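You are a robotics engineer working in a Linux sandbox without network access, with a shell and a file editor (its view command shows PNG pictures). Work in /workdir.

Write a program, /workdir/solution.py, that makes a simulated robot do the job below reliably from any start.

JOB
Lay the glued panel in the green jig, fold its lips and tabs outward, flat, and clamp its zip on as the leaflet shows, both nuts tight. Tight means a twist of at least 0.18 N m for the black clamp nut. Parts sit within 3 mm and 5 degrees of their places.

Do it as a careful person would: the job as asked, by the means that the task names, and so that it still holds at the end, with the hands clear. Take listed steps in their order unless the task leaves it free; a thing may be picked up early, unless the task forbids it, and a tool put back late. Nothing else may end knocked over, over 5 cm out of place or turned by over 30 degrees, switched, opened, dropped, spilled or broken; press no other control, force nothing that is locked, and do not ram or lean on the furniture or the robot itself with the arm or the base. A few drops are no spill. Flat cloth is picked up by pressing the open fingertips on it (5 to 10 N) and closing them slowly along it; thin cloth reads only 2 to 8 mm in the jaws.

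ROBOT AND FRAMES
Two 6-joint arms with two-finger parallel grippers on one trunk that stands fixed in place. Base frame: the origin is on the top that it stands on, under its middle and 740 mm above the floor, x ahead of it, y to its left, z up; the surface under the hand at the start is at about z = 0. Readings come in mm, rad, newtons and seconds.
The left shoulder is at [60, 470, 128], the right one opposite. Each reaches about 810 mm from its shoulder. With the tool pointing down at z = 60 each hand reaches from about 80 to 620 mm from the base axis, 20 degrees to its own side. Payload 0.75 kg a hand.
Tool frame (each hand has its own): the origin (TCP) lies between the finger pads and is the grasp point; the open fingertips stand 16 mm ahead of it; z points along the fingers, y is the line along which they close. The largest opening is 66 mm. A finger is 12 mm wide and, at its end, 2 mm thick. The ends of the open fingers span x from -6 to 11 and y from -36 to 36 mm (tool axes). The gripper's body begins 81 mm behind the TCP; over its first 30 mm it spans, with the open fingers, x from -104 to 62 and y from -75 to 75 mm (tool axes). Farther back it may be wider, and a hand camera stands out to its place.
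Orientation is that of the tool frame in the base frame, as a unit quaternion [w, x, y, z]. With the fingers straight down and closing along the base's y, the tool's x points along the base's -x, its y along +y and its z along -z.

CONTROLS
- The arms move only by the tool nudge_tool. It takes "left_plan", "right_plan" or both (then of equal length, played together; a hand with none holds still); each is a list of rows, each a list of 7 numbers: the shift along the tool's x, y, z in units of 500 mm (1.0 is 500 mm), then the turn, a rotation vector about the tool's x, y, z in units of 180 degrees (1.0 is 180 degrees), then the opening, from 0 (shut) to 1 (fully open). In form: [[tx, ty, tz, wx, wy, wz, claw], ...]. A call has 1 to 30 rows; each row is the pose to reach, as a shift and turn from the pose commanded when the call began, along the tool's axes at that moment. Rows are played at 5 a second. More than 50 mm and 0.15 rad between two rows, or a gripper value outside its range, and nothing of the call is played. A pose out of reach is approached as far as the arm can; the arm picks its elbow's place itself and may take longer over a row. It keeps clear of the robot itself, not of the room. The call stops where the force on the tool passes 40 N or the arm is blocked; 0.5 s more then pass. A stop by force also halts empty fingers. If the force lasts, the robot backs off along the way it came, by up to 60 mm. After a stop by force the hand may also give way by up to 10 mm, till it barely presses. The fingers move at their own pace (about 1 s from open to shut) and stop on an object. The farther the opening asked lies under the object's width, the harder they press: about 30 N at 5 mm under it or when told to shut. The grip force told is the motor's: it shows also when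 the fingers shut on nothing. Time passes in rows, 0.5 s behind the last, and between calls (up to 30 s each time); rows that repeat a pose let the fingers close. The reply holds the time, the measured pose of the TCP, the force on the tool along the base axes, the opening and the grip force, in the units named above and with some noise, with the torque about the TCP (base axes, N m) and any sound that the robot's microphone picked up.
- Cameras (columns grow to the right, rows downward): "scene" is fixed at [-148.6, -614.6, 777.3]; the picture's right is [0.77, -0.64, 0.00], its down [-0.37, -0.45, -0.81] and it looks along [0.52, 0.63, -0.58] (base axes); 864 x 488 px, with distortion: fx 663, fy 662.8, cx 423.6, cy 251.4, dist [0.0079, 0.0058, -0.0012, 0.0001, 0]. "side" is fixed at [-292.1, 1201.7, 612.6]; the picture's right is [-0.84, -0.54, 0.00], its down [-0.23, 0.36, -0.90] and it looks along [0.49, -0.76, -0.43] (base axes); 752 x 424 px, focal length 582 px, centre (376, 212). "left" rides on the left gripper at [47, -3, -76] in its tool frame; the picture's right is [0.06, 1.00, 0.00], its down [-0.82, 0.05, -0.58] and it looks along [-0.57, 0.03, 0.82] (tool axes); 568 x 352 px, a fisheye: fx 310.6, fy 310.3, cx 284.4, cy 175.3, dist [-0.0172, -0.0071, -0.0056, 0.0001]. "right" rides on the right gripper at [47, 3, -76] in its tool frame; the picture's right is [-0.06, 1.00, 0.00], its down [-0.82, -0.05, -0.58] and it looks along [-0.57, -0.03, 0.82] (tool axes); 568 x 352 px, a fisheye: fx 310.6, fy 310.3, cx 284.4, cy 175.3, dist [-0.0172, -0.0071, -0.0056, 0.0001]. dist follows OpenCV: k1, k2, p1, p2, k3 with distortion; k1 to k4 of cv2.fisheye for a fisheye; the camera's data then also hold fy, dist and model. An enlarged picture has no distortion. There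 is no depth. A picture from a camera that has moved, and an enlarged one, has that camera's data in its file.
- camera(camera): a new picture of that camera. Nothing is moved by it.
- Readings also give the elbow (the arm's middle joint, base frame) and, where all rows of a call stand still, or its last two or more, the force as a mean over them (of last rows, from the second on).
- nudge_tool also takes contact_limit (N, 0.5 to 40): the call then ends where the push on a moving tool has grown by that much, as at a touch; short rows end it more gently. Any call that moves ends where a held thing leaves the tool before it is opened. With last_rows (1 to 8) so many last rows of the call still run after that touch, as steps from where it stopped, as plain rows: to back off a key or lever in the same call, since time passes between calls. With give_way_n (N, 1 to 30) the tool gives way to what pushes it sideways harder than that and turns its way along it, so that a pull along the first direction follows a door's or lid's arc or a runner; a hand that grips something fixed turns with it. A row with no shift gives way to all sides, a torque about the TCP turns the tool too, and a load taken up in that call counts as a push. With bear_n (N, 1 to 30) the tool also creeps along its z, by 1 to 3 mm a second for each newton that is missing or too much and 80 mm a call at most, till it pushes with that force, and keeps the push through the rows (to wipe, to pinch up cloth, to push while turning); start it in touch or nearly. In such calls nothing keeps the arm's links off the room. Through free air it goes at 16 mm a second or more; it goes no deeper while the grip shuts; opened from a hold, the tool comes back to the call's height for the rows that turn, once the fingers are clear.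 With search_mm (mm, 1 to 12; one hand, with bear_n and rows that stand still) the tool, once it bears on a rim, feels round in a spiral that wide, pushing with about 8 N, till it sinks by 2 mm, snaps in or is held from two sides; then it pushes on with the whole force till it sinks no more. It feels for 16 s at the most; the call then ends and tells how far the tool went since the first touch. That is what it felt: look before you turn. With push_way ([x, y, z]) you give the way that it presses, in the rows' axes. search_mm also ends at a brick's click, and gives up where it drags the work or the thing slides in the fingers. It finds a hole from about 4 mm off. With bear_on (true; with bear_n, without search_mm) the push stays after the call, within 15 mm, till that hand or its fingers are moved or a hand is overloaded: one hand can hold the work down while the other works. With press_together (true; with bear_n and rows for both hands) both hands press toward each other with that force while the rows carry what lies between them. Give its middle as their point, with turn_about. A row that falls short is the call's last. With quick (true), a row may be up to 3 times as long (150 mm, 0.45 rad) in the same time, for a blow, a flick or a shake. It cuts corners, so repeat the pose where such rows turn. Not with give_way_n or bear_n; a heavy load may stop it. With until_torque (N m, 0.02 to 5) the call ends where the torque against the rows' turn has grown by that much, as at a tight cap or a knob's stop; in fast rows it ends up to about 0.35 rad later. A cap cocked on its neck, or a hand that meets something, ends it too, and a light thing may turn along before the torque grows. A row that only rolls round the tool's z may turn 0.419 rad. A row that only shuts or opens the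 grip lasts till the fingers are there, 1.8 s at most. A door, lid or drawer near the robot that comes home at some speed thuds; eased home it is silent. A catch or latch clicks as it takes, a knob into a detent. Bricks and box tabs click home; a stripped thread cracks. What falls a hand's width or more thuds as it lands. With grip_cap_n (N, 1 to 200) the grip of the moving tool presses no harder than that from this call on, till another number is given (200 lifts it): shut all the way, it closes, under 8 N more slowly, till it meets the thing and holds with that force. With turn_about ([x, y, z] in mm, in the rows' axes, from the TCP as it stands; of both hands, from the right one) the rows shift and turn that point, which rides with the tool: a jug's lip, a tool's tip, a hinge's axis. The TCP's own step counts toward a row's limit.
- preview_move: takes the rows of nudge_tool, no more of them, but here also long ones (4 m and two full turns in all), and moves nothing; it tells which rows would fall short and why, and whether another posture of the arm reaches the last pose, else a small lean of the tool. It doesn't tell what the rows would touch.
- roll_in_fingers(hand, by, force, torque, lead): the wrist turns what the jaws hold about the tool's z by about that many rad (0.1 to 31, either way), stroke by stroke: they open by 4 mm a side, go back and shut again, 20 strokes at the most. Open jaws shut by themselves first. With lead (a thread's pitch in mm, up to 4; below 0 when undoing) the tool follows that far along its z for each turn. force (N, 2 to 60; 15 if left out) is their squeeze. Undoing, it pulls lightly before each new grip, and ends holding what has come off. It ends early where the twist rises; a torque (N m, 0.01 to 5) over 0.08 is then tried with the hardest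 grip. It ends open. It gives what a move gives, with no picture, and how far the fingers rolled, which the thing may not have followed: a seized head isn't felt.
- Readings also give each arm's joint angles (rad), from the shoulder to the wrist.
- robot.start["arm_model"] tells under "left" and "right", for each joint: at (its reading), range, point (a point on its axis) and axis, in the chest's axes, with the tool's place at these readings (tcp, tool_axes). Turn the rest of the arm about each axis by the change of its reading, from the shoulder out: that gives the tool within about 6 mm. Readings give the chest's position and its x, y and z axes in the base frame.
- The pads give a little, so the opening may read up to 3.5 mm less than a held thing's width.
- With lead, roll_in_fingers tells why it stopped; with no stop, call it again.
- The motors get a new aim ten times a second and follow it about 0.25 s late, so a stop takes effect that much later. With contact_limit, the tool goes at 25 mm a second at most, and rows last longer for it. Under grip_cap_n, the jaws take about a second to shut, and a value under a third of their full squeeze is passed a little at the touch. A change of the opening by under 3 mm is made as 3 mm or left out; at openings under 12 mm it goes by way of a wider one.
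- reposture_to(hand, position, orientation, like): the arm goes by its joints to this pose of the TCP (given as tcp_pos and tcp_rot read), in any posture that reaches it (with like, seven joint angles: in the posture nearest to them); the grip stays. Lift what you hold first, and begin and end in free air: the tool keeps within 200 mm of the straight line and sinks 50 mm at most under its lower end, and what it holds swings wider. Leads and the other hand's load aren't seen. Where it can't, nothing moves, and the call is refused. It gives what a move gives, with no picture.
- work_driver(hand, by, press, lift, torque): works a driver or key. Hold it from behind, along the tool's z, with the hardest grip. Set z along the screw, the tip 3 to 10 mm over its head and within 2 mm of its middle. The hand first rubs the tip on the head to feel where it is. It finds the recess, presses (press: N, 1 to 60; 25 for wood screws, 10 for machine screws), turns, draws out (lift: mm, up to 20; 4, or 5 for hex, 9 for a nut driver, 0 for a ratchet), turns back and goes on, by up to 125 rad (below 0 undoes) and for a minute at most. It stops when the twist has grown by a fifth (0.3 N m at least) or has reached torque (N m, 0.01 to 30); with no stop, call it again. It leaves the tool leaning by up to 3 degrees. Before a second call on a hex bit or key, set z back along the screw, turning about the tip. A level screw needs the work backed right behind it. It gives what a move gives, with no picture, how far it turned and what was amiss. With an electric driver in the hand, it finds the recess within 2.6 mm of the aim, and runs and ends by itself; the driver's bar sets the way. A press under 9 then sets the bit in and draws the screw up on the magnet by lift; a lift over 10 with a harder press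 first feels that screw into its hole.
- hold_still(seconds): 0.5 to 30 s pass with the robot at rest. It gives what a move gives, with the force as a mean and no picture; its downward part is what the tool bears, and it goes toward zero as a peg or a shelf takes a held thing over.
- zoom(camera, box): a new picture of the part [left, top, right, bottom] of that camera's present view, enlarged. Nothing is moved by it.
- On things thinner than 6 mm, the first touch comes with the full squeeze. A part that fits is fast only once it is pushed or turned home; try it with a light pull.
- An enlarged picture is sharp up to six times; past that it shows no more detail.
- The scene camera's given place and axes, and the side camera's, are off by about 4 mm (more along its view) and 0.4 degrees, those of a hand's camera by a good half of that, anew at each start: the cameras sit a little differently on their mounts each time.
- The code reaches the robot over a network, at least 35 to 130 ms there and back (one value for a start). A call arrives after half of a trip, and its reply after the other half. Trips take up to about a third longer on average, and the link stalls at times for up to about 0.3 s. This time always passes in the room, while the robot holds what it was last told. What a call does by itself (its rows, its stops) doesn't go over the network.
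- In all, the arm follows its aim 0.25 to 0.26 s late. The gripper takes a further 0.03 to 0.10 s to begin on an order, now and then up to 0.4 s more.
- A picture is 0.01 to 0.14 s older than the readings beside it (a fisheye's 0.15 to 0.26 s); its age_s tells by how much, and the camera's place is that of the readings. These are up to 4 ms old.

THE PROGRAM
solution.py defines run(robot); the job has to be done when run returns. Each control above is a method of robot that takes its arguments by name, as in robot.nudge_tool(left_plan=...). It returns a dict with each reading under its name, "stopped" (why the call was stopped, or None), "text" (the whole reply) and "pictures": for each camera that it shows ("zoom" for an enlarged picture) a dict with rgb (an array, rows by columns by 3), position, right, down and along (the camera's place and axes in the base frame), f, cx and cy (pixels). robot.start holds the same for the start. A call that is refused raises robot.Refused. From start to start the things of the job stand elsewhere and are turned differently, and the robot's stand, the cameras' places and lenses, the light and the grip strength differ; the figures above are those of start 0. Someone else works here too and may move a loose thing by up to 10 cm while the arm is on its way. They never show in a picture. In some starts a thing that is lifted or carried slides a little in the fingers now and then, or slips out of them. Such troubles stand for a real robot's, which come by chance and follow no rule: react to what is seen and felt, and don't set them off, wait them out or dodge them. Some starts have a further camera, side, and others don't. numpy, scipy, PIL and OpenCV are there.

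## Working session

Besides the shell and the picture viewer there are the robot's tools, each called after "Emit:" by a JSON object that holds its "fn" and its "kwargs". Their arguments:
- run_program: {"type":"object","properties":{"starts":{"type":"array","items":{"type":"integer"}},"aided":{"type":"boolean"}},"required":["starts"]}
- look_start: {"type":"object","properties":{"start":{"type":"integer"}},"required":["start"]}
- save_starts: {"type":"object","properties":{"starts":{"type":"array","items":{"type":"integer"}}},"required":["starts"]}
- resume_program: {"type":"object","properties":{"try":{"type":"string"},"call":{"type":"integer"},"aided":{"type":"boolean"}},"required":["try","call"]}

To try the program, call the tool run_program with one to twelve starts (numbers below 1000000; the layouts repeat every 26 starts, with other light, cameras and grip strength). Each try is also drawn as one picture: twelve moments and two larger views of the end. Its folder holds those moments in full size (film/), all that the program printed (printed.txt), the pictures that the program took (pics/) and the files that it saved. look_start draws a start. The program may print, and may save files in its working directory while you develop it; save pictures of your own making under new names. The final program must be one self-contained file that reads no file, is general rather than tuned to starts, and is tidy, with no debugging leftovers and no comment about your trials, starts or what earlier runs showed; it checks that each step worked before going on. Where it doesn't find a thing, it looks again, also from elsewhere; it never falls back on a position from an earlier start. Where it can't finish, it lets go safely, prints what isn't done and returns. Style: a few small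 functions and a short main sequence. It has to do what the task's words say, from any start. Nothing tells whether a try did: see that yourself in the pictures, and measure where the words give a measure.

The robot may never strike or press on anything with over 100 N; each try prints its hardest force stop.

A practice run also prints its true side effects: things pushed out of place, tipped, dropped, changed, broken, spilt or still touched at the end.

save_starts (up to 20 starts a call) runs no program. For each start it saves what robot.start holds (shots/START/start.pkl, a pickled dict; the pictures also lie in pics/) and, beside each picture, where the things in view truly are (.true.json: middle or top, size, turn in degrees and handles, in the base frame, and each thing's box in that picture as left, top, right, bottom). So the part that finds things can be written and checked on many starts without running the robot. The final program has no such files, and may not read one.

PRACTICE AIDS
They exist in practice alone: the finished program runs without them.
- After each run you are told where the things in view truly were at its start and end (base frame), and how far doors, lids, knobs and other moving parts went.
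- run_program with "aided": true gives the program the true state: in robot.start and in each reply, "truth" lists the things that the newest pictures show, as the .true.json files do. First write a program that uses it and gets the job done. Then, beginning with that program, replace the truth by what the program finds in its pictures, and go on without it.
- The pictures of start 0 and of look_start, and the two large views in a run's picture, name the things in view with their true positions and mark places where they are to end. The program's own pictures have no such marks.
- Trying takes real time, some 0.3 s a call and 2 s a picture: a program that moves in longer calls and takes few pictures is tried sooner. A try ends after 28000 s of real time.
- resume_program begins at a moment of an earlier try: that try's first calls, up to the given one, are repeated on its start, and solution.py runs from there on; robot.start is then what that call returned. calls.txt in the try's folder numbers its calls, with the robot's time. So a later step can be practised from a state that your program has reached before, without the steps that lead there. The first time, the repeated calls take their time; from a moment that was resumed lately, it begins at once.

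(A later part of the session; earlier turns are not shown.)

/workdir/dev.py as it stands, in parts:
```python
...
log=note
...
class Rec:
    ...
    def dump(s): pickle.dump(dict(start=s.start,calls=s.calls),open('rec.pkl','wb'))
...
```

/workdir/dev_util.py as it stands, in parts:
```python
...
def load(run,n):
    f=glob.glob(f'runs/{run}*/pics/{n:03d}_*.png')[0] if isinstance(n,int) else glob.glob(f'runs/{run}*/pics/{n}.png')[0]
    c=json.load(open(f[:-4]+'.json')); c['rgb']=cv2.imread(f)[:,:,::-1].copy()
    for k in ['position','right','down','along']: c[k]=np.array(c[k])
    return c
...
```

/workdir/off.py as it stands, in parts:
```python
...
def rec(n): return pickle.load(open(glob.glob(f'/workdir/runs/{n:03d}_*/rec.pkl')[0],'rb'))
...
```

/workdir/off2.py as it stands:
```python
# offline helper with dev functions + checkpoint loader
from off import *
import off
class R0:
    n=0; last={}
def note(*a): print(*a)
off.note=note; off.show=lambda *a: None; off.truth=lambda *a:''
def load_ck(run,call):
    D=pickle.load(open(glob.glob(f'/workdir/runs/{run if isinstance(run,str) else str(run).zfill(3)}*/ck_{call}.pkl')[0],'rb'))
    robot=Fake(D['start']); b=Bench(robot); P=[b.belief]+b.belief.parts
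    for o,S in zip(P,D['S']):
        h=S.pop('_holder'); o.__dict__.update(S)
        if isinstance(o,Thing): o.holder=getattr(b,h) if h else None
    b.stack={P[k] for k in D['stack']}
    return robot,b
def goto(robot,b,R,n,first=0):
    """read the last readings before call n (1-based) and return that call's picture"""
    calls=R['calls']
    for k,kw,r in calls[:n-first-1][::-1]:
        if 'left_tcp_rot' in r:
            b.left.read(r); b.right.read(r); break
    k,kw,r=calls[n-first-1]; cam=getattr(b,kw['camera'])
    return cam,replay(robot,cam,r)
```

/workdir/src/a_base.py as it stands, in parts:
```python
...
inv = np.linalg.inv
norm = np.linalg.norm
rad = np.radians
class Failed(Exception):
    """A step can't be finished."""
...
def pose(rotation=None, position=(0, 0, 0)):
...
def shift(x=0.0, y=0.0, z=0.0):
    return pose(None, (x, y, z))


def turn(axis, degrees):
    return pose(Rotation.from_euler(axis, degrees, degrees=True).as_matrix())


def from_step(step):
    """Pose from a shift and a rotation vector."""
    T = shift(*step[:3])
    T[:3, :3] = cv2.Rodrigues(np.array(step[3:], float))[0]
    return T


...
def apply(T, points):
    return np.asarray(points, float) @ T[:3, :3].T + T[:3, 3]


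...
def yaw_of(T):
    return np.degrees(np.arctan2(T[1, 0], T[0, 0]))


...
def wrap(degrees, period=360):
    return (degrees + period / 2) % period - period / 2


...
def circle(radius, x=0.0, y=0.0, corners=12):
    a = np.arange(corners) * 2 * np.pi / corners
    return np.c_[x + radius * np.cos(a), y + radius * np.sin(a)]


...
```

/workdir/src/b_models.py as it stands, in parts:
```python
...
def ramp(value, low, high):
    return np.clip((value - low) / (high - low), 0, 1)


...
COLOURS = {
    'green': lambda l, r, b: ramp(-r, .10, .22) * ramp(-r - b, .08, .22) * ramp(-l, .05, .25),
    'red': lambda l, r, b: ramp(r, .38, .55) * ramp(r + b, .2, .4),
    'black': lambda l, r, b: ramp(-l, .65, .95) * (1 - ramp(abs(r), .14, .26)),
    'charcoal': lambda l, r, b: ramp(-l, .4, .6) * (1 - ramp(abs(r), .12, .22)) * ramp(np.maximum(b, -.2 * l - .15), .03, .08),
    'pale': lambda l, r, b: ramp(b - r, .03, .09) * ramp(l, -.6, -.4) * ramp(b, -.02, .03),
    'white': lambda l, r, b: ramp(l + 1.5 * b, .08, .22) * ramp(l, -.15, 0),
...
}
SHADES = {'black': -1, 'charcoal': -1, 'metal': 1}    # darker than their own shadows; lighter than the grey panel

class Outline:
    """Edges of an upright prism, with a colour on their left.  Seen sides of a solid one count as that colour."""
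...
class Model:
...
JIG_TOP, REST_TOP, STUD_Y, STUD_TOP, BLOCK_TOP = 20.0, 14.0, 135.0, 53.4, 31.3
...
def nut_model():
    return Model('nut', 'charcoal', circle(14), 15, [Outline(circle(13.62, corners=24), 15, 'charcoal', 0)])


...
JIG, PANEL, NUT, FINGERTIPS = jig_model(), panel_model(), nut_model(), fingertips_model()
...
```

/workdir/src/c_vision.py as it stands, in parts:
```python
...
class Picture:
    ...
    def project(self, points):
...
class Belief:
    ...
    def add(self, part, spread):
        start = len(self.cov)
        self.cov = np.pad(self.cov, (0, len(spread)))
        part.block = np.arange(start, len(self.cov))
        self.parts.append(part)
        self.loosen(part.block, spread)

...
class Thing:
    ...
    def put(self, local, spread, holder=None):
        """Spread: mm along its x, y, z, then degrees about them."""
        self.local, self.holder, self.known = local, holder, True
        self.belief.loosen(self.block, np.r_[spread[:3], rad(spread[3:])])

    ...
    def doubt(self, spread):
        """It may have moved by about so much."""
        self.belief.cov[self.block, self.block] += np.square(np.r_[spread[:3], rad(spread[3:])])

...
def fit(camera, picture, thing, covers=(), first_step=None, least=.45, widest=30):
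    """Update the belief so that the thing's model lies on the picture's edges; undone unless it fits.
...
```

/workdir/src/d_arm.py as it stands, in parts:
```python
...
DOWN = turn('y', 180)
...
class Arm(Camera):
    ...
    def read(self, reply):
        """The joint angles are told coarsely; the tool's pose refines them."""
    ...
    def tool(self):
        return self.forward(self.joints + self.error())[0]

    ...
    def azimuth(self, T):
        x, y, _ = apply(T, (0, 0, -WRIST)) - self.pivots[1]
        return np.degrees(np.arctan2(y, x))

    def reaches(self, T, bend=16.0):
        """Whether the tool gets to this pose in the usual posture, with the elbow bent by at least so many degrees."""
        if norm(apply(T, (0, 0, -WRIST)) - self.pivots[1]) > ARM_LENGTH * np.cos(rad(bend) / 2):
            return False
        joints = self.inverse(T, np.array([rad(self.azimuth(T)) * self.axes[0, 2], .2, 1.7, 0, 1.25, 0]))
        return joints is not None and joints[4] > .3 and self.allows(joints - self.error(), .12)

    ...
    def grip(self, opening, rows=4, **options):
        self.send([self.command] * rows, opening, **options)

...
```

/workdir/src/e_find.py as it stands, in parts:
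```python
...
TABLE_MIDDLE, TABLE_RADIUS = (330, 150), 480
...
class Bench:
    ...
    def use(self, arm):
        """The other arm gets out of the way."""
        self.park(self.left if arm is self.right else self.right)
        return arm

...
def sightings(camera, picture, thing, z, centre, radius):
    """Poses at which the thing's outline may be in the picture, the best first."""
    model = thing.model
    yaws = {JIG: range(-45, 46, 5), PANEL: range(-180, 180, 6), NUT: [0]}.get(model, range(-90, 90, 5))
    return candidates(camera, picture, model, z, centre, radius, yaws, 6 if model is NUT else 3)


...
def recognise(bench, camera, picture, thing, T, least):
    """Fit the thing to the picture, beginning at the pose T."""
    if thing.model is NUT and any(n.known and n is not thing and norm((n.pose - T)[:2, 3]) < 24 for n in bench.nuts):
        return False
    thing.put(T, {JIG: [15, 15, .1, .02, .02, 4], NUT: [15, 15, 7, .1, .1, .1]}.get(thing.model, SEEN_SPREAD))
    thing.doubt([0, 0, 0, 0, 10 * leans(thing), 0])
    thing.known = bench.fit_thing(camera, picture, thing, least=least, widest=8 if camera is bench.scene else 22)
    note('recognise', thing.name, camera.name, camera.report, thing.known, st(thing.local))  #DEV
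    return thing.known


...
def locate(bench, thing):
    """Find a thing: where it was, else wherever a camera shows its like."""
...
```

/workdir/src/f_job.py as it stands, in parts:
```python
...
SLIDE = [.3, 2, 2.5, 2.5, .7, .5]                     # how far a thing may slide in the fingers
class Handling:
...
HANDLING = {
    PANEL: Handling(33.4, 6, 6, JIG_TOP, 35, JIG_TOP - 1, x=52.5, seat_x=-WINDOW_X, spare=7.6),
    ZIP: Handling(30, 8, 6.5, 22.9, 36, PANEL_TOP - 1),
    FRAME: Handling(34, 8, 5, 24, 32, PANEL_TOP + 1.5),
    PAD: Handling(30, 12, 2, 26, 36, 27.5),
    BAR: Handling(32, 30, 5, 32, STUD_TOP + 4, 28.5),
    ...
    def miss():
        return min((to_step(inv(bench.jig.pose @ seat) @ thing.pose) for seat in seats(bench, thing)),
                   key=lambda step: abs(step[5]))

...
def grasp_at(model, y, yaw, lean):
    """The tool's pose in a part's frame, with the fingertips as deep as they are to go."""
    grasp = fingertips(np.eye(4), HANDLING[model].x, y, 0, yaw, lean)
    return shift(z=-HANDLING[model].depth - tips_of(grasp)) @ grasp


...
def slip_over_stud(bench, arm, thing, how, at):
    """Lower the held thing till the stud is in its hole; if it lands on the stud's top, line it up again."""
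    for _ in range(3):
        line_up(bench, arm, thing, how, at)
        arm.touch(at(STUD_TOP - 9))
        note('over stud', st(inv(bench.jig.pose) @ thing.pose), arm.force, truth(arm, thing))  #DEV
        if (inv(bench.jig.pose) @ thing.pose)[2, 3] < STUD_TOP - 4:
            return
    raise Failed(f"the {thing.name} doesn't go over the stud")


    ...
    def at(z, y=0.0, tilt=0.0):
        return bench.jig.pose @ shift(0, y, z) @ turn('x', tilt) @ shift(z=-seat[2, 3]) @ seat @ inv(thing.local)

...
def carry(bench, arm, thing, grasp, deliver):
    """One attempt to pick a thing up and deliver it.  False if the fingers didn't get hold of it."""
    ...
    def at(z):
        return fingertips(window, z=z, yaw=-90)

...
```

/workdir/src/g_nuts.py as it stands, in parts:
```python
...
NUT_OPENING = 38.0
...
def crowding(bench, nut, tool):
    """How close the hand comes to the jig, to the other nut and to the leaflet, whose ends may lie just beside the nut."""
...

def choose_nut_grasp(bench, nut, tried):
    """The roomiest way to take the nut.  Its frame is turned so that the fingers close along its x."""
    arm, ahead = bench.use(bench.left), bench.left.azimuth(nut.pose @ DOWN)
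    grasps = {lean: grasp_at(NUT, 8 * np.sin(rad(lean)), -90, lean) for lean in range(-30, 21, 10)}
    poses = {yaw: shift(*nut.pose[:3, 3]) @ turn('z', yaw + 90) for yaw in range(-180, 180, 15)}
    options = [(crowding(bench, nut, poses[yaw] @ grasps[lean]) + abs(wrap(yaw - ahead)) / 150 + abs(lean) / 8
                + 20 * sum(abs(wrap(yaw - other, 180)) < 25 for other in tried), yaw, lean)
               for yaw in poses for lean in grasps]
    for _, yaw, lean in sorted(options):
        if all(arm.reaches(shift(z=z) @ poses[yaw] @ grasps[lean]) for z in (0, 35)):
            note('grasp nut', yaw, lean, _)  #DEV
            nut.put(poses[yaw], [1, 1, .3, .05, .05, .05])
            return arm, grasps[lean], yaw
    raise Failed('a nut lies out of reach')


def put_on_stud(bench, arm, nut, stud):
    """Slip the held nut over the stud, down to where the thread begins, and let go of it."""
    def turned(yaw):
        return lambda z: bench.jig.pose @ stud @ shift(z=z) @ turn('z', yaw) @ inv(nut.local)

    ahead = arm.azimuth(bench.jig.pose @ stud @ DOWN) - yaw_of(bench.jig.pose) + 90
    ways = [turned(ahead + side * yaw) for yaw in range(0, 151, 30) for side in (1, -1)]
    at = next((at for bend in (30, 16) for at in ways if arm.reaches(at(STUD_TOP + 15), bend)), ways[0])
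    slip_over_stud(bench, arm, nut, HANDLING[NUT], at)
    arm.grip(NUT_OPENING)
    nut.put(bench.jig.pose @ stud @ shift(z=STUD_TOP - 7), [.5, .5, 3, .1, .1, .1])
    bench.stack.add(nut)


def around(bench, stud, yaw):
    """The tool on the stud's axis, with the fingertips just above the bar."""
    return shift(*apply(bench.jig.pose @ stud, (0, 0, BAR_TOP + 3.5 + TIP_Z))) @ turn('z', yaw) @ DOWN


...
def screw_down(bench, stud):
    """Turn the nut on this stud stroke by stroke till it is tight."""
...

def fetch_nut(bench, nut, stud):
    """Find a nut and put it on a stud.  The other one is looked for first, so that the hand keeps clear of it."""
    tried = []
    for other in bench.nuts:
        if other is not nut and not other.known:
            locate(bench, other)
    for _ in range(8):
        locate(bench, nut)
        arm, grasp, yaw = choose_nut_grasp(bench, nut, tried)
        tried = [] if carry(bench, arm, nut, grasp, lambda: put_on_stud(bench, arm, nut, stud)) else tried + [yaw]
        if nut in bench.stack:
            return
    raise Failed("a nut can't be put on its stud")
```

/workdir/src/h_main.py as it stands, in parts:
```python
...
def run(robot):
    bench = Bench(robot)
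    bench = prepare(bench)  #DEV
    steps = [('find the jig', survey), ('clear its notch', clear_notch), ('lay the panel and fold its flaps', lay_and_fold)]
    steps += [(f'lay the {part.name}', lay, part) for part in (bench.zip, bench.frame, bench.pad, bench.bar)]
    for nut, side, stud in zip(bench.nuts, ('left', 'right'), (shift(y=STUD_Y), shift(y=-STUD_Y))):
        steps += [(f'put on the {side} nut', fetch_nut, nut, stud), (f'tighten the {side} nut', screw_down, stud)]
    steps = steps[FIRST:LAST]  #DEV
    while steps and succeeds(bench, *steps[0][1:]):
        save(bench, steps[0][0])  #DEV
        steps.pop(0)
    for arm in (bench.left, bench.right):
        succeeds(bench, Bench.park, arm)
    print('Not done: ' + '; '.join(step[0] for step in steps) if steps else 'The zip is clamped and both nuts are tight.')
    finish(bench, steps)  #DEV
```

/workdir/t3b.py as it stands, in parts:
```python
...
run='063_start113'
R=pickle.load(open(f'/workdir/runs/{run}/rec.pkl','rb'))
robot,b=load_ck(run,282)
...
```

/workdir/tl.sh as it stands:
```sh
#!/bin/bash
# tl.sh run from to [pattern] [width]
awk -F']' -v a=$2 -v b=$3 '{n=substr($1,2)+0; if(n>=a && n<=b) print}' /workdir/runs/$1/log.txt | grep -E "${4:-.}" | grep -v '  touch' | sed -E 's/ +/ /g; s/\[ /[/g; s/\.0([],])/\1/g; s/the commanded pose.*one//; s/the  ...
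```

View /workdir/v/m.png

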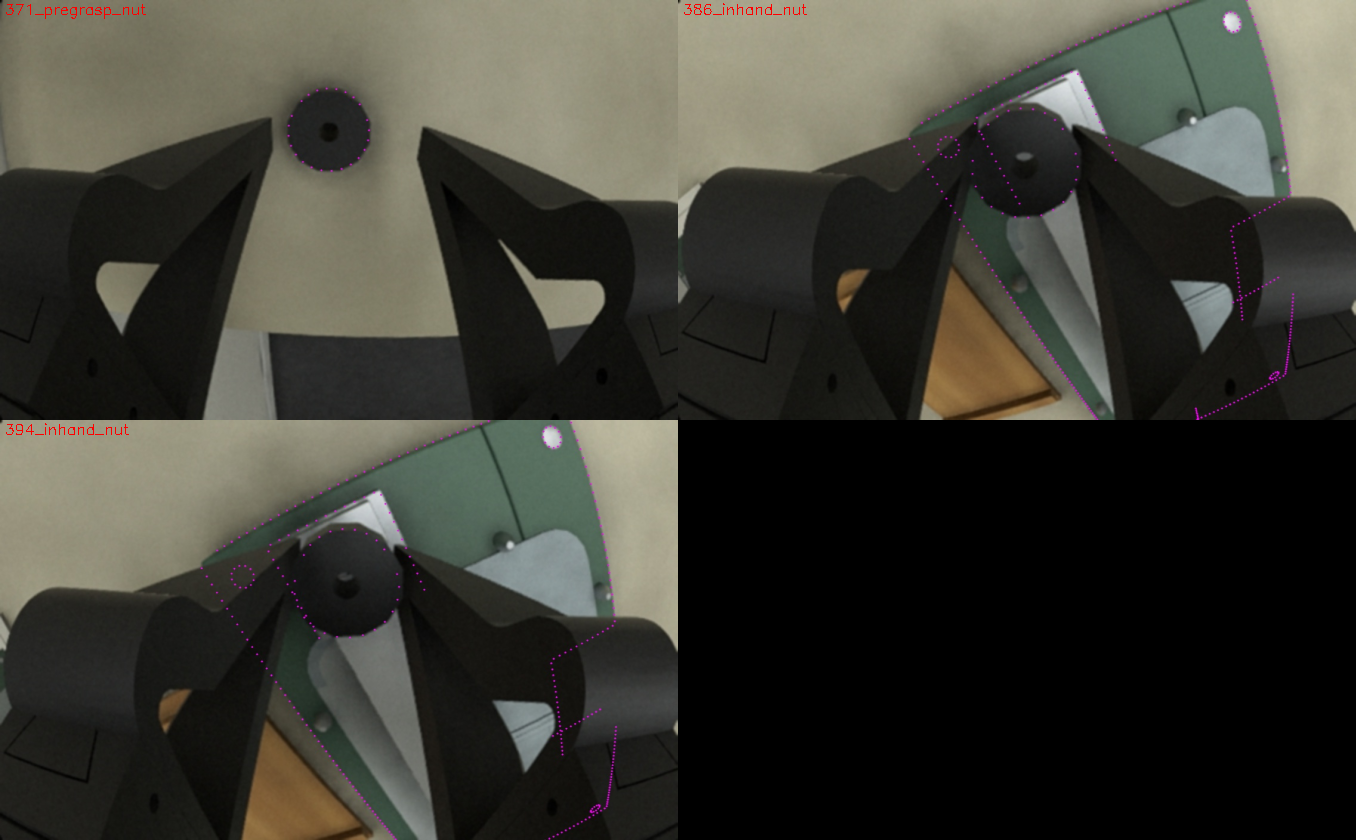

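```bash
cd /workdir; cat > ns.py <<'EOF'
import re,glob,sys,numpy as np
np.set_printoptions(precision=1,suppress=True,linewidth=200)
rows=[]
for d in sorted(sum([glob.glob(f'/workdir/runs/{r}_*') for r in sys.argv[1:]],[])):
    L=open(d+'/log.txt').read().split('\n'); nut=False; last=None; n=0
    bar=None
    for l in L:
        if 'grasp nut' in l: nut=True; g=l.split('nut')[1].split()[:2]; n=0
        if 'checkpoint' in l: nut=False
        if not nut: continue
        f=lambda s:np.array([float(x) for x in re.findall(r'-?\d+\.?\d*',s)])
        if 'in hand' in l and 'TRUE' in l:
            m=re.match(r'.*in hand (\w+) (\S+) (\S+) .*?\[(.*?)\] in jig \[(.*?)\] TRUE \[(.*?)\] y\S+ t(\S+) \[(.*?)\]',l)
            last=(m[1],m[3],f(m[4])[:3],f(m[5])[:3],f(m[6]),m[7],f(m[8])); n+=1
        if 'over stud' in l and last and 'TRUE' in l:
            m=re.match(r'.*over stud \[(.*?)\] .*TRUE \[(.*?)\] y\S+ t(\S+) \[(.*?)\]',l)
            e=f(m[1])[:3]; c=f(m[2])
            dz=last[3][2]-(last[4][2]-7.5)
            print(d[-12:],g,last[0],last[1],'loc',last[2],'dz %.1f'%dz,'looks',n,'| end miss',np.round([e[0],abs(e[1])-135],1),'z %.1f true %.1f t%s'%(e[2],c[2]-7.5,m[3]))
EOF
python3 ns.py 057 058 063 065 | sed 's/ \+/ /g'
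```

```text
/057_start52 ['0', '0'] True 12/14 loc [ 4.1 -0.1 19.1] dz -1.0 looks 2 | end miss [ 0.8 -1.1] z 45.0 true 45.5 t0
/057_start52 ['120', '20'] True 12/12 loc [-1.2 0.1 19. ] dz 1.0 looks 2 | end miss [ 0.2 -0.4] z 46.8 true 45.5 t0
/057_start53 ['105', '20'] True 10/11 loc [-1.9 0. 17.4] dz 0.2 looks 2 | end miss [-0. -0.7] z 46.3 true 45.5 t0
/057_start53 ['-60', '0'] True 11/12 loc [ 0.7 0.3 19.6] dz -2.7 looks 2 | end miss [2.4 0.4] z 50.0 true 53.5 t4
/057_start53 ['-60', '0'] True 11/12 loc [ 0.9 0.3 18.5] dz -1.6 looks 4 | end miss [ 0.1 -0.8] z 43.7 true 45.5 t0
/057_start54 ['15', '0'] True 12/13 loc [ 1.4 0.2 20.4] dz -0.7 looks 2 | end miss [ 0.8 -0.2] z 44.9 true 45.5 t0
/057_start54 ['-165', '0'] True 14/14 loc [ 4.4 0.1 18.5] dz -1.4 looks 2 | end miss [0.6 0.3] z 44.3 true 45.5 t0
/057_start55 ['-15', '0'] True 12/12 loc [ 0.6 0.1 19.4] dz -0.5 looks 2 | end miss [ 0.4 -0.5] z 45.0 true 45.5 t0
/057_start55 ['0', '0'] True 12/14 loc [ 4. 0.1 18.4] dz -0.2 looks 2 | end miss [0. 0.3] z 43.2 true 45.5 t0
/057_start56 ['0', '0'] True 13/14 loc [ 2.4 0. 18.9] dz -1.4 looks 2 | end miss [ 0.6 -0.4] z 44.6 true 45.5 t0
/057_start56 ['-180', '0'] True 12/12 loc [ 1.7 -0. 17.7] dz -1.6 looks 2 | end miss [ 0.8 -1.6] z 43.9 true 45.5 t0
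/057_start59 ['0', '0'] True 12/13 loc [ 2.5 0.2 17.5] dz -0.2 looks 2 | end miss [ 0.9 -0.6] z 45.2 true 45.5 t0
/057_start59 ['-30', '0'] True 11/13 loc [ 2.9 0.3 17.8] dz -1.3 looks 2 | end miss [0.3 0.1] z 44.4 true 45.5 t0
/058_start57 ['-15', '0'] True 11/12 loc [ 2. 0.2 17. ] dz -0.4 looks 2 | end miss [ 0.9 -0.1] z 45.0 true 45.5 t0
/058_start57 ['60', '0'] True 11/12 loc [ 1.9 0.1 17.8] dz -2.5 looks 2 | end miss [-0.1 -0.8] z 45.0 true 47.5 t1
/058_start58 ['0', '0'] True 11/12 loc [ 2. 0.2 18.2] dz -1.3 looks 2 | end miss [ 0.9 -0.7] z 44.6 true 45.5 t0
/058_start58 ['-15', '0'] True 14/14 loc [ 3.9 0. 19.1] dz -1.4 looks 2 | end miss [0.4 0.5] z 44.2 true 45.5 t0
/058_start60 ['45', '0'] True 10/12 loc [ 2.4 0.1 18.2] dz -0.2 looks 2 | end miss [ 1. -0.3] z 45.0 true 45.5 t0
/058_start60 ['-60', '0'] True 12/14 loc [ 2.1 0. 20.3] dz -2.4 looks 2 | end miss [0.5 0.5] z 44.6 true 46.5 t0
/058_start61 ['-30', '0'] True 12/13 loc [ 2.4 0.1 17.3] dz -1.2 looks 2 | end miss [ 1. -0.8] z 44.4 true 45.5 t0
/058_start61 ['-75', '0'] True 13/14 loc [ 2.7 0. 19. ] dz -1.0 looks 2 | end miss [0.5 0. ] z 44.9 true 45.5 t0
/058_start63 ['-15', '0'] True 12/12 loc [ 1. 0.2 18.4] dz -1.1 looks 2 | end miss [ 0.8 -0.3] z 44.6 true 45.5 t0
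/058_start63 ['0', '0'] True 12/12 loc [ 1.9 0.1 18.9] dz -1.0 looks 2 | end miss [ 1. -0.7] z 44.4 true 45.5 t0
/058_start64 ['-15', '0'] True 14/14 loc [ 2.4 0.2 20.4] dz -0.9 looks 2 | end miss [ 1. -0.6] z 45.0 true 45.5 t0
/058_start64 ['-60', '-20'] True 12/12 loc [ 4.5 0.1 19.5] dz -1.5 looks 2 | end miss [0.9 1.3] z 44.8 true 45.5 t0
063_start104 ['120', '20'] True 10/11 loc [-1.3 0.1 18.2] dz 1.8 looks 2 | end miss [-0.5 -0.3] z 47.0 true 45.5 t0
063_start104 ['0', '0'] True 12/12 loc [ 1.4 0.1 19.5] dz -1.9 looks 2 | end miss [0.4 0.2] z 45.2 true 46.5 t1
063_start105 ['105', '20'] True 8/11 loc [ 0.9 0.3 15.8] dz 2.3 looks 2 | end miss [-0.6 -0.4] z 47.5 true 45.5 t0
063_start105 ['-60', '0'] True 14/14 loc [ 2.7 0.2 19.2] dz -1.9 looks 2 | end miss [ 2.2 -0.5] z 50.6 true 53.5 t3
063_start105 ['-60', '0'] True 12/13 loc [ 2.5 0.2 17.8] dz -2.4 looks 4 | end miss [ 0.3 -0.3] z 45.3 true 47.5 t4
063_start106 ['-165', '0'] True 14/14 loc [ 2.2 0.2 20.2] dz -0.6 looks 2 | end miss [ 0.8 -0.6] z 44.7 true 45.5 t0
063_start106 ['15', '0'] True 14/14 loc [ 1.6 0.3 19.8] dz -1.1 looks 2 | end miss [0.2 2.3] z 51.5 true 53.5 t3
063_start106 ['15', '0'] True 13/14 loc [ 1.8 0.3 19.6] dz -1.3 looks 4 | end miss [0.8 0.6] z 44.1 true 45.5 t0
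063_start107 ['0', '0'] True 14/14 loc [ 3.4 0.1 19.2] dz -0.9 looks 2 | end miss [ 0.5 -0.4] z 44.8 true 45.5 t0
063_start107 ['-15', '0'] True 13/13 loc [ 2.8 0.1 18.8] dz -0.5 looks 2 | end miss [0.1 0. ] z 45.0 true 45.5 t0
063_start108 ['-180', '0'] True 12/12 loc [ 1.7 0.2 19.2] dz -1.0 looks 2 | end miss [ 0.6 -0.1] z 44.7 true 45.5 t0
063_start108 ['0', '0'] True 12/12 loc [ 1.6 0.1 19. ] dz -0.9 looks 2 | end miss [0.2 0.6] z 44.5 true 45.5 t0
063_start109 ['60', '0'] True 13/14 loc [ 4. 0.1 17.6] dz -0.7 looks 2 | end miss [ 0.2 -0.4] z 45.1 true 45.5 t0
063_start109 ['-15', '0'] True 14/13 loc [ 3.4 0.1 17.2] dz -1.9 looks 2 | end miss [0.2 0.4] z 44.2 true 45.5 t0
063_start110 ['-15', '0'] True 12/13 loc [ 2.9 0.2 19.1] dz -1.3 looks 2 | end miss [ 0.8 -0.5] z 44.6 true 45.5 t0
063_start110 ['-90', '0'] True 14/13 loc [ 3.4 0.2 19. ] dz -1.1 looks 2 | end miss [ 0.1 -0.4] z 44.4 true 45.5 t0
063_start111 ['0', '0'] True 11/12 loc [ 2.4 0.1 17.4] dz -1.3 looks 2 | end miss [ 0.9 -0.1] z 44.7 true 45.5 t0
063_start111 ['-30', '0'] True 13/13 loc [ 3.6 0.1 17.7] dz -0.6 looks 2 | end miss [ 0.4 -1. ] z 44.2 true 45.5 t0
063_start114 ['120', '20'] True 10/12 loc [-0.2 0.1 16.2] dz 1.4 looks 2 | end miss [ 1. -0.5] z 45.6 true 45.5 t0
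063_start114 ['-75', '0'] True 12/12 loc [-0. 0.2 18.8] dz -1.3 looks 2 | end miss [0.4 0.6] z 43.9 true 45.5 t0
063_start115 ['0', '0'] True 12/12 loc [ 2.3 0.1 18.2] dz -0.6 looks 2 | end miss [1. 0.1] z 44.8 true 45.5 t0
063_start115 ['-15', '0'] True 12/14 loc [ 0.9 0.1 19.1] dz -2.6 looks 2 | end miss [ 0.8 -0.9] z 44.5 true 47.5 t11
063_start116 ['-60', '-20'] True 13/14 loc [ 5. 0.2 20.5] dz -1.4 looks 2 | end miss [ 1.8 -1.3] z 44.1 true 45.5 t0
063_start116 ['-15', '0'] True 12/12 loc [-0.6 0.2 20.3] dz -1.2 looks 3 | end miss [ 0.3 -1. ] z 44.9 true 45.5 t0
/065_start13 ['-75', '0'] True 13/13 loc [ 1.3 0.2 20.4] dz -2.0 looks 2 | end miss [ 1.2 -0.6] z 43.8 true 45.5 t0
/065_start13 ['0', '0'] True 13/14 loc [ 3.8 0.3 20.5] dz -0.8 looks 2 | end miss [-1.7 0.2] z 54.2 true 55.5 t4
/065_start13 ['0', '0'] True 13/14 loc [ 4.2 0.3 21.5] dz -0.3 looks 4 | end miss [0.8 0.4] z 45.0 true 45.5 t0
/065_start14 ['0', '0'] True 12/12 loc [ 0.8 0.1 19.6] dz -1.4 looks 2 | end miss [ 0.2 -0.2] z 44.0 true 45.5 t0
/065_start14 ['105', '20'] True 10/12 loc [-0.8 0. 17.4] dz 1.4 looks 2 | end miss [-0.2 -0. ] z 46.5 true 45.5 t0
/065_start15 ['-15', '0'] True 12/14 loc [ 4.2 0.2 17.9] dz -1.0 looks 2 | end miss [ 0.2 -0.3] z 45.1 true 45.5 t0
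/065_start15 ['90', '10'] True 9/12 loc [-4. 0.4 21.2] dz -5.5 looks 2 | end miss [0.6 4.8] z 47.4 true 54.5 t5
/065_start16 ['-180', '0'] True 13/14 loc [ 2.9 0. 17.9] dz -0.5 looks 2 | end miss [ 0.6 -0.2] z 45.1 true 45.5 t0
/065_start16 ['135', '0'] True 11/12 loc [ 1.1 0.1 17.6] dz -1.8 looks 2 | end miss [0.5 0.4] z 44.0 true 45.5 t0
/065_start17 ['-15', '0'] True 12/12 loc [ 0.6 -0.1 20.2] dz -1.8 looks 2 | end miss [ 0.9 -0.6] z 44.3 true 45.5 t0
/065_start17 ['-15', '0'] True 13/13 loc [ 1.5 -0. 19.9] dz -1.1 looks 2 | end miss [1.1 0.6] z 45.0 true 46.5 t1
/065_start18 ['0', '0'] True 12/14 loc [ 3.1 0.1 22.9] dz -1.2 looks 2 | end miss [ 1.1 -0.4] z 44.1 true 45.5 t0
/065_start18 ['-15', '0'] True 13/14 loc [ 3. 0.1 21.6] dz -1.2 looks 2 | end miss [0.5 0.1] z 44.7 true 45.5 t0
```

```bash
cd /workdir; cat > nutset.py <<'EOF'
# collect in-hand nut pictures with their "true" in-hand depth
from off2 import *
import re,sys
f=lambda s:np.array([float(x) for x in re.findall(r'-?\d+\.?\d*',s)])
out=[]
for d in sorted(sum([glob.glob(f'/workdir/runs/{r}_*') for r in sys.argv[1:]],[])):
    R=pickle.load(open(d+'/rec.pkl','rb')); nut=False; ck=None; first=True
    for l in open(d+'/log.txt'):
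        n=int(l[1:l.index(']')]) if l.startswith('[') else None
        if 'checkpoint' in l: nut=False; ck=n
        if 'grasp nut' in l: nut=True; lean=float(l.split('nut')[1].split()[1]); first=True
        if nut and 'in hand' in l and 'TRUE' in l:
            m=re.match(r'.*in hand (\w+) (\S+) (\S+) .*?\[(.*?)\] in jig \[(.*?)\] TRUE \[(.*?)\] y\S+ t(\S+) \[(.*?)\]',l)
            if not m: continue
            D=pickle.load(open(f'{d}/ck_{ck}.pkl','rb'))
            robot,b=load_ck(d.split('/')[-1],ck)
            cam,pic=goto(robot,b,R,n)
            loc=f(m[4]); dz=f(m[5])[2]-(f(m[6])[2]-7.5)
            out.append(dict(run=d[-12:],n=n,lean=lean,loc=loc,dz=dz,first=first,b=b,pic=pic,tilt=float(m[7]))); first=False
            robot.camera=None; robot.start=None; pic.maps={}
print(len(out)); pickle.dump(out,open('/tmp/nutset.pkl','wb'))
EOF
python3 nutset.py 057 058 063 065; cat > t4.py <<'EOF'
from off2 import *
S=pickle.load(open('/tmp/nutset.pkl','rb'))
ims=[]
for s in [s for s in S if s['first']]:
    cam,pic=s['b'].left,s['pic']
    if abs(s['dz']+1)>1.2 or s['lean']:
        T=from_step(np.r_[s['loc'][:3],rad(s['loc'][3:])])
        u,v=pic.project(apply(inv(cam.on_tool@cam.mount)@T,[0,0,7])).astype(int)
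        im=np.clip(pic.rgb[max(v-58,0):v+58,u-58:u+58,::-1]*1.6,0,255).astype(np.uint8)
        im=cv2.resize(im,(260,260),interpolation=cv2.INTER_CUBIC)
        cv2.putText(im,f"{s['run'][-8:]} {s['lean']:.0f} {s['dz']:.1f}",(2,14),0,.5,(0,0,255))
        ims.append(im)
ims=ims[:20]; ims+=[ims[0]*0]*(-len(ims)%5)
cv2.imwrite('v/m.png',np.vstack([np.hstack(ims[k:k+5]) for k in range(0,len(ims),5)]))
EOF
python3 t4.py
```

```text
125
```

View /workdir/v/m.png

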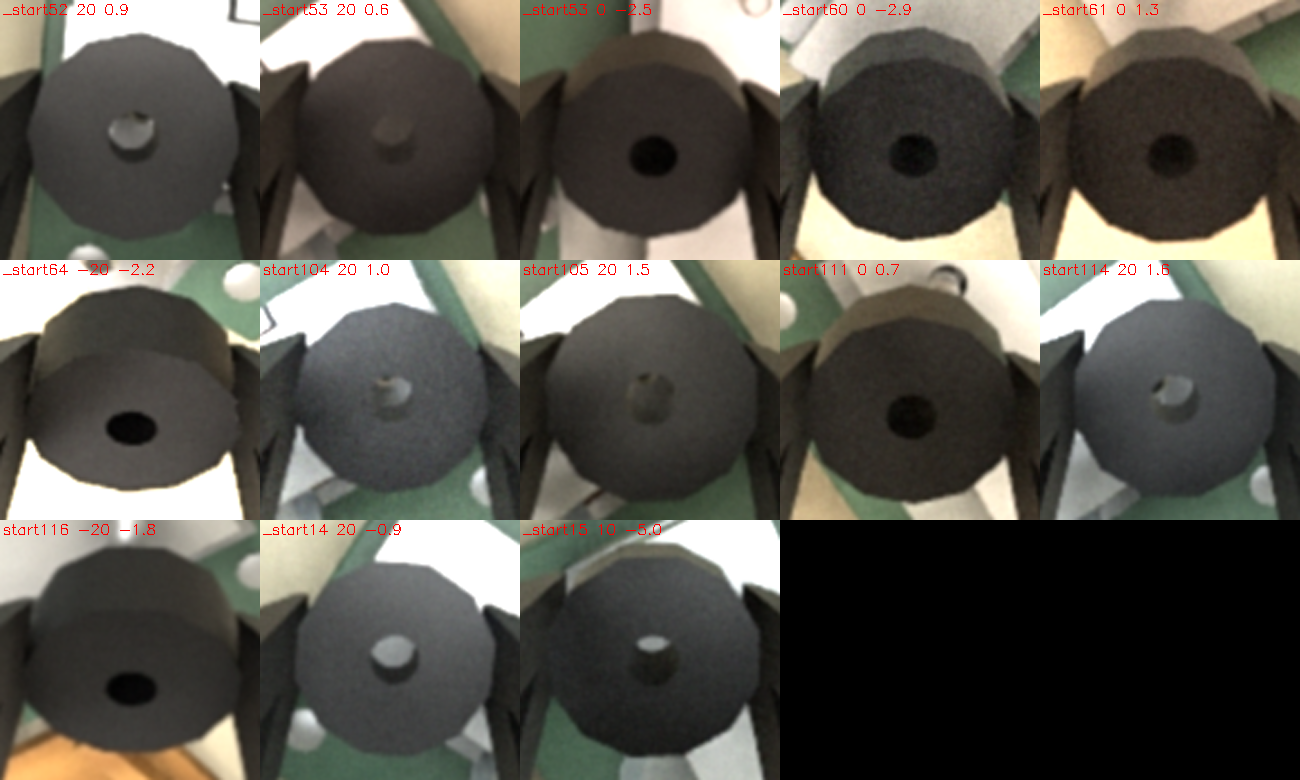

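```bash
cd /workdir; cat > t5.py <<'EOF'
from off2 import *
import off, copy
S=pickle.load(open('/tmp/nutset.pkl','rb'))
def trial(colour,r,top,bottom,verbose=False):
    M=Model('nut','charcoal',circle(14),15,[Outline(circle(r,corners=24),top,colour,bottom)])
    res=[]
    for s in S:
        b=s['b']; cam,pic=b.left,s['pic']; cov=b.belief.cov.copy(); st0=[(p,dict(p.__dict__)) for p in b.belief.parts]
        nut=b.nuts[0]; nut.model=M
        T=from_step(np.r_[s['loc'][:3],rad(s['loc'][3:])])
        eye=(cam.on_tool@cam.mount)[:3,3]; c=apply(T,[0,0,7.5]); ray=(c-eye)/abs((c-eye)@T[:3,2])
        Tt=shift(*ray*s['dz'])@T   # true, as far as depth goes
        T0=shift(0,0,18.6-Tt[2,3])@Tt
        nut.put(T0,[.8,1,1,.5,.7,.5],cam); nut.doubt(SLIDE)
        ok=fit(cam,pic,nut,widest=22)
        e=(inv(Tt)@nut.local)[:3,3]
        res.append((s['lean'],ok,e[2],e[1],s['run'],s['n']))
        b.belief.cov=cov
        for p,d in st0: p.__dict__.update(d)
    A=np.array([r[:4] for r in res],float)
    print(colour,r,top,bottom,'ok',int(A[:,1].sum()),' '.join(f"| {l:.0f}: {A[A[:,0]==l,2].mean():.2f}±{A[A[:,0]==l,2].std():.2f}" for l in np.unique(A[:,0])),'worst',np.sort(A[:,2])[[0,1,2,-3,-2,-1]])
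COLOURS['grey']=lambda l,r,b: ramp(-l,.3,.5)*(1-ramp(-r,.12,.22))
COLOURS['grey2']=lambda l,r,b: ramp(-l,.4,.6)*(1-ramp(abs(r),.12,.22))
trial('charcoal',13.62,15,0)
trial('charcoal',13.75,14.5,.5)
trial('grey',13.62,15,0)
trial('grey2',13.62,15,0)
SHADES['grey2']=-1
trial('grey2',13.62,15,0)
EOF
time python3 t5.py
```

```text
charcoal 13.62 15 0 ok 124 | -20: -1.49±0.42 | 0: -1.13±0.66 | 10: -4.46±0.09 | 20: 0.81±0.73 worst [-4.56 -4.37 -2.78  1.28  1.69  1.76]
charcoal 13.75 14.5 0.5 ok 124 | -20: -0.75±0.41 | 0: -0.66±0.63 | 10: -4.46±0.01 | 20: 0.52±0.72 worst [-4.47 -4.45 -2.3   1.34  1.41  1.45]
grey 13.62 15 0 ok 83 | -20: -1.24±0.73 | 0: -0.87±0.98 | 10: -0.78±0.07 | 20: 0.41±0.97 worst [-3.22 -2.92 -2.86  1.8   1.85  2.63]
grey2 13.62 15 0 ok 102 | -20: -1.49±0.42 | 0: -0.95±0.90 | 10: -0.72±0.05 | 20: 0.49±1.03 worst [-3.22 -2.86 -2.83  1.79  1.8   2.63]
grey2 13.62 15 0 ok 125 | -20: -1.49±0.42 | 0: -1.11±0.66 | 10: -0.82±0.07 | 20: 0.80±0.73 worst [-2.78 -2.52 -2.5   1.28  1.68  1.76]
real	0m20.333s
user	0m38.307s
sys	0m1.620s
```

```bash
cd /workdir; cat > t6.py <<'EOF'
from off2 import *
import off,re,sys
off.note=lambda *a:None
COLOURS['grey2']=lambda l,r,b: ramp(-l,.4,.6)*(1-ramp(abs(r),.12,.22)); SHADES['grey2']=-1
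variants={'old':Outline(circle(13.62,corners=24),15,'charcoal',0),'new':Outline(circle(13.7,corners=24),14.3,'grey2',.7)}
res={k:[] for k in variants}
for d in sorted(sum([glob.glob(f'/workdir/runs/{r}_*') for r in sys.argv[1:]],[])):
    R=pickle.load(open(d+'/rec.pkl','rb')); ck=None; todo={}
    for l in open(d+'/log.txt'):
        if not l.startswith('['): continue
        n=int(l[1:l.index(']')])
        if 'checkpoint' in l: ck=n
        if 'recognise nut' in l and ck and ck>100: todo[n]=ck
    for n,ck in list(todo.items())[:14]:
        robot,b=load_ck(d.split('/')[-1],ck); cam,pic=goto(robot,b,R,n)
        tr=[np.array(t['centre'][:2]) for k,kw,r in R['calls'][max(n-3,0):n+2] for t in r.get('truth',[]) if 'nut' in t['name']]+[np.array(t['centre'][:2]) for t in R['start']['truth'] if 'nut' in t['name']]
        nut=b.nuts[0]
        for T in sightings(cam,pic,nut,0,TABLE_MIDDLE,TABLE_RADIUS):
            true=min(norm(T[:2,3]-t) for t in tr)<22
            for k,o in variants.items():
                cov=b.belief.cov.copy(); st0=[(p,dict(p.__dict__)) for p in b.belief.parts]
                NUT.outlines=[o]; nut.put(T,[15,15,7,.1,.1,.1])
                ok=fit(cam,pic,nut,least=.6,widest=8 if cam is b.scene else 22)
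                m=re.match(r'\S+ (\d+)/(\d+)',cam.report)
                res[k].append((cam is b.scene,true,ok,int(m[1])/max(int(m[2]),1),nut.pose[2,3]))
                b.belief.cov=cov
                for p,dd in st0: p.__dict__.update(dd)
for k,r in res.items():
    A=np.array(r,float)
    for sc in (1,0):
        t=A[(A[:,0]==sc)&(A[:,1]==1)]; f=A[(A[:,0]==sc)&(A[:,1]==0)]
        print(k,'scene' if sc else 'hand','true',int(t[:,2].sum()),'/',len(t),'share %.2f'%t[:,3].mean(),'z %.2f±%.2f'%(t[t[:,2]==1,4].mean(),t[t[:,2]==1,4].std()),'false',int(f[:,2].sum()),'/',len(f))
EOF
time python3 t6.py 058 063 064 065
```

```text
Traceback (most recent call last):
  File "/workdir/t6.py", line 15, in <module>
    robot,b=load_ck(d.split('/')[-1],ck); cam,pic=goto(robot,b,R,n)
                                                  ~~~~^^^^^^^^^^^^^
  File "/workdir/off2.py", line 22, in goto
    k,kw,r=calls[n-first-1]; cam=getattr(b,kw['camera'])
           ~~~~~^^^^^^^^^^^
IndexError: list index out of range

real	0m41.296s
user	0m55.424s
sys	0m1.605s
```

```bash
cd /workdir; time python3 t6.py 058 063 065
```

```text
old scene true 89 / 92 share 0.98 z -0.22±0.85 false 9 / 202
old hand true 109 / 112 share 0.97 z -1.42±1.55 false 21 / 346
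new scene true 89 / 92 share 0.98 z 0.13±0.78 false 6 / 202
new hand true 109 / 112 share 1.00 z -0.70±1.17 false 26 / 346
real	0m54.597s
user	1m13.334s
sys	0m2.132s
```

```bash
cd /workdir; sed -i '/^trial(/d' t5.py; cat >> t5.py <<'EOF'
trial('grey2',13.7,14.3,.7)
trial('grey2',13.75,14,1)
trial('grey2',13.65,14,1)
trial('grey2',13.7,13.7,1.3)
EOF
python3 t5.py
```

```text
grey2 13.7 14.3 0.7 ok 125 | -20: -0.25±0.40 | 0: -0.04±0.62 | 10: -0.22±0.05 | 20: 0.97±0.74 worst [-1.62 -1.27 -1.24  1.85  1.89  1.99]
grey2 13.75 14 1 ok 125 | -20: 0.19±0.40 | 0: 0.37±0.60 | 10: -0.01±0.05 | 20: 0.94±0.71 worst [-1.18 -0.91 -0.78  1.84  2.05  2.21]
grey2 13.65 14 1 ok 125 | -20: 0.43±0.40 | 0: 0.79±0.59 | 10: 0.47±0.07 | 20: 1.44±0.72 worst [-0.75 -0.4  -0.4   2.37  2.42  2.74]
grey2 13.7 13.7 1.3 ok 124 | -20: 0.89±0.39 | 0: 1.18±0.56 | 10: 0.70±0.09 | 20: 1.32±0.82 worst [-0.31 -0.14 -0.03  2.39  2.62  2.82]
```

```bash
cd /workdir; python3 - <<'EOF'
p='src/b_models.py'; s=open(p).read()
s=s.replace("""    'charcoal': lambda l, r, b: ramp(-l, .4, .6) * (1 - ramp(abs(r), .12, .22)) * ramp(np.maximum(b, -.2 * l - .15), .03, .08),
""","""    'grey': lambda l, r, b: ramp(-l, .4, .6) * (1 - ramp(abs(r), .12, .22)),
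    'charcoal': lambda l, r, b: COLOURS['grey'](l, r, b) * ramp(np.maximum(b, -.2 * l - .15), .03, .08),
""")
s=s.replace("SHADES = {'black': -1, 'charcoal': -1, 'metal': 1}    # darker","SHADES = {'black': -1, 'grey': -1, 'metal': 1}        # darker")
s=s.replace("[Outline(circle(13.62, corners=24), 15, 'charcoal', 0)]","[Outline(circle(13.72, corners=24), 14.3, 'grey', .7)]")
open(p,'w').write(s)
p='src/e_find.py'; s=open(p).read()
s=s.replace("""    if thing.model is NUT and any(n.known and n is not thing and norm((n.pose - T)[:2, 3]) < 24 for n in bench.nuts):
        return False
""","")
s=s.replace("""    note('recognise', thing.name""","""    if thing.model is NUT and any(n.known and n is not thing and norm((n.pose - thing.pose)[:2, 3]) < 24 for n in bench.nuts):
        thing.known = False
    note('recognise', thing.name""")
s=s.replace('''"""Fit the thing to the picture, beginning at the pose T."""''','''"""Fit the thing to the picture, beginning at the pose T.  One nut isn't taken for the other."""''')
open(p,'w').write(s)
p='src/f_job.py'; s=open(p).read()
s=s.replace("""        if (inv(bench.jig.pose) @ thing.pose)[2, 3] < STUD_TOP - 4:
            return
""","""        miss = (arm.tool() - at(STUD_TOP - 9))[:3, 3]
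        note('miss', miss)  #DEV
        if norm(miss[:2]) < 3 and miss[2] < 5:
            return
""")
open(p,'w').write(s)
p='src/g_nuts.py'; s=open(p).read()
a=s.index('def choose_nut_grasp'); b=s.index('def put_on_stud')
s=s[:a]+'''def choose_nut_grasp(bench, nut, stud, tried):
    """The roomiest way to take the nut.  Its frame is turned so that the fingers close along its x."""
    grasps = {lean: grasp_at(NUT, 8 * np.sin(rad(lean)), -90, lean) for lean in range(-30, 21, 10)}
    poses = {yaw: shift(*nut.pose[:3, 3]) @ turn('z', yaw + 90) for yaw in range(-180, 180, 15)}
    for arm in (bench.left, bench.right):
        options = [(crowding(bench, nut, poses[yaw] @ grasps[lean]) + abs(wrap(yaw - arm.azimuth(nut.pose @ DOWN))) / 150
                    + abs(lean) / 8 + 20 * sum(abs(wrap(yaw - other, 180)) < 25 for other in tried), yaw, lean)
                   for yaw in poses for lean in grasps]
        for _, yaw, lean in sorted(options):
            if all(arm.reaches(shift(z=z) @ poses[yaw] @ grasps[lean]) for z in (0, 35)):
                seat = nut_seat(bench, arm, stud, grasps[lean])
                if seat is not None:
                    note('grasp nut', yaw, lean, _, arm.name)  #DEV
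                    nut.put(poses[yaw], [1, 1, .3, .05, .05, .05])
                    return bench.use(arm), grasps[lean], seat, yaw
    raise Failed('no arm reaches both a nut and its stud')


'''+s[b:]
a=s.index('def put_on_stud'); b=s.index('def around')
s=s[:a]+'''def put_on_stud(bench, arm, nut, seat):
    """Slip the held nut over the stud, down to where the thread begins, and let go of it."""
    slip_over_stud(bench, arm, nut, HANDLING[NUT], lambda z: bench.jig.pose @ seat @ shift(z=z) @ inv(nut.local))
    arm.grip(NUT_OPENING)
    nut.put(bench.jig.pose @ seat @ shift(z=STUD_TOP - 7), [.5, .5, 3, .1, .1, .1])
    bench.stack.add(nut)


'''+s[b:]
s=s.replace('''def choose_nut_grasp(''','''def nut_seat(bench, arm, stud, grasp):
    """The stud's pose, turned so that the arm gets there easily with a nut in this grasp; None if it doesn't."""
    ahead = arm.azimuth(bench.jig.pose @ stud @ DOWN) - yaw_of(bench.jig.pose) + 90
    ways = [stud @ turn('z', ahead + side * yaw) for yaw in range(0, 151, 30) for side in (1, -1)]
    return next((seat for bend in (30, 16) for seat in ways
                 if arm.reaches(bench.jig.pose @ seat @ shift(z=STUD_TOP + 15) @ grasp, bend)), None)


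def choose_nut_grasp(''')
a=s.index('def fetch_nut')
s=s[:a]+'''def fetch_nut(bench, nut, stud):
    """Find a nut and put it on a stud.  The other one is looked for first, so that the hand keeps clear of it."""
    tried = []
    for other in bench.nuts:
        if other is not nut and not other.known:
            locate(bench, other)
    for _ in range(8):
        locate(bench, nut)
        if norm((inv(bench.jig.pose @ stud) @ nut.pose)[:2, 3]) < 6:
            return bench.stack.add(nut)
        arm, grasp, seat, yaw = choose_nut_grasp(bench, nut, stud, tried)
        tried = [] if carry(bench, arm, nut, grasp, lambda: put_on_stud(bench, arm, nut, seat)) else tried + [yaw]
        if nut in bench.stack:
            return
    raise Failed("a nut can't be put on its stud")


def fasten(bench, nut, stud):
    bench.stack.discard(nut)
    fetch_nut(bench, nut, stud)
    screw_down(bench, stud)


'''
open(p,'w').write(s)
p='src/h_main.py'; s=open(p).read()
s=s.replace("""    for nut, side, stud in zip(bench.nuts, ('left', 'right'), (shift(y=STUD_Y), shift(y=-STUD_Y))):
        steps += [(f'put on the {side} nut', fetch_nut, nut, stud), (f'tighten the {side} nut', screw_down, stud)]
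""","""    steps += [('put on and tighten the left nut', fasten, bench.nuts[0], shift(y=STUD_Y)),
              ('put on and tighten the right nut', fasten, bench.nuts[1], shift(y=-STUD_Y))]
""")
open(p,'w').write(s)
EOF
./tl.sh 063_start116 55 125 'lips|tab|folded|setback|seated' 200;  ./tl.sh 065_start18 55 130 'lips|tab|folded|setback|seated' 200
```

```text
[57] seated? panel [-0.42 0.7 0.39 -0.1 -0.38 0.08] TRUE [305, 116, 21] y-90.0 t0 [20, 21]
[69] lips [2.2 -4.4 7.8] [68, -0, 68, 76.6]
[76] tab [-3.3 1.6 4.4] [-0, -0, 68, 76.2]
[87] tab [1.2 -2.2 0.9] [-0, -0, -0, 76.2]
[90] folded -1 2.1 64/66 e43/45 s0.03 [[-0.44 -1.35 -1.46]] [-0, -0, -0, 76.2]
[92] folded 1 6.1 44/58 e24/38 s0.19 [[-0.48 -1.18 -0.97]] [-0, -0, -0, 76.2]
[92] setback the lips and tabs don't all lie flat
[100] seated? panel [0.37 -0.66 0.37 -0.13 -0.38 -0.2 ] TRUE [306, 114, 21] y-90.0 t0 [20, 21]
[110] lips [1.5 -2.5 8.7] [-0, -0, -0, -0]
[121] tab [1.5 -0.8 8.1] [-0, -0, -0, -0]
[66] seated? panel [-0.16 -0.21 0.26 -0.13 -0.33 -0.44] TRUE [305, 115, 21] y-90.0 t0 [20, 21]
[76] lips [-0.2 -1.7 0.8] [68, 68, 68, 67.1]
[86] tab [-1.6 2.6 5.8] [-0, 68, 68, 67.1]
[92] tab [-4.4 5.6 2.3] [-0, 68, -0, 67.1]
[95] folded -1 3.9 66/74 e48/52 s0.18 [[-1.09 -0.17 -1.52]] [-0, 68, 0, 67.1]
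[97] folded 1 0.4 69/73 e42/44 s0.02 [[-0.5 -0.08 -1.42]] [-0, 68, 0, 67.1]
[97] setback the lips and tabs don't all lie flat
[105] seated? panel [0.53 -0.36 0.24 -0.09 -0.27 -0.1 ] TRUE [306, 115, 21] y-90.0 t0 [20, 21]
[116] lips [-2.6 5.5 0.7] [-0, -0, 0, 0.2]
[121] tab [0.7 0.6 6.2] [-0, -0, -0, 0.2]
```

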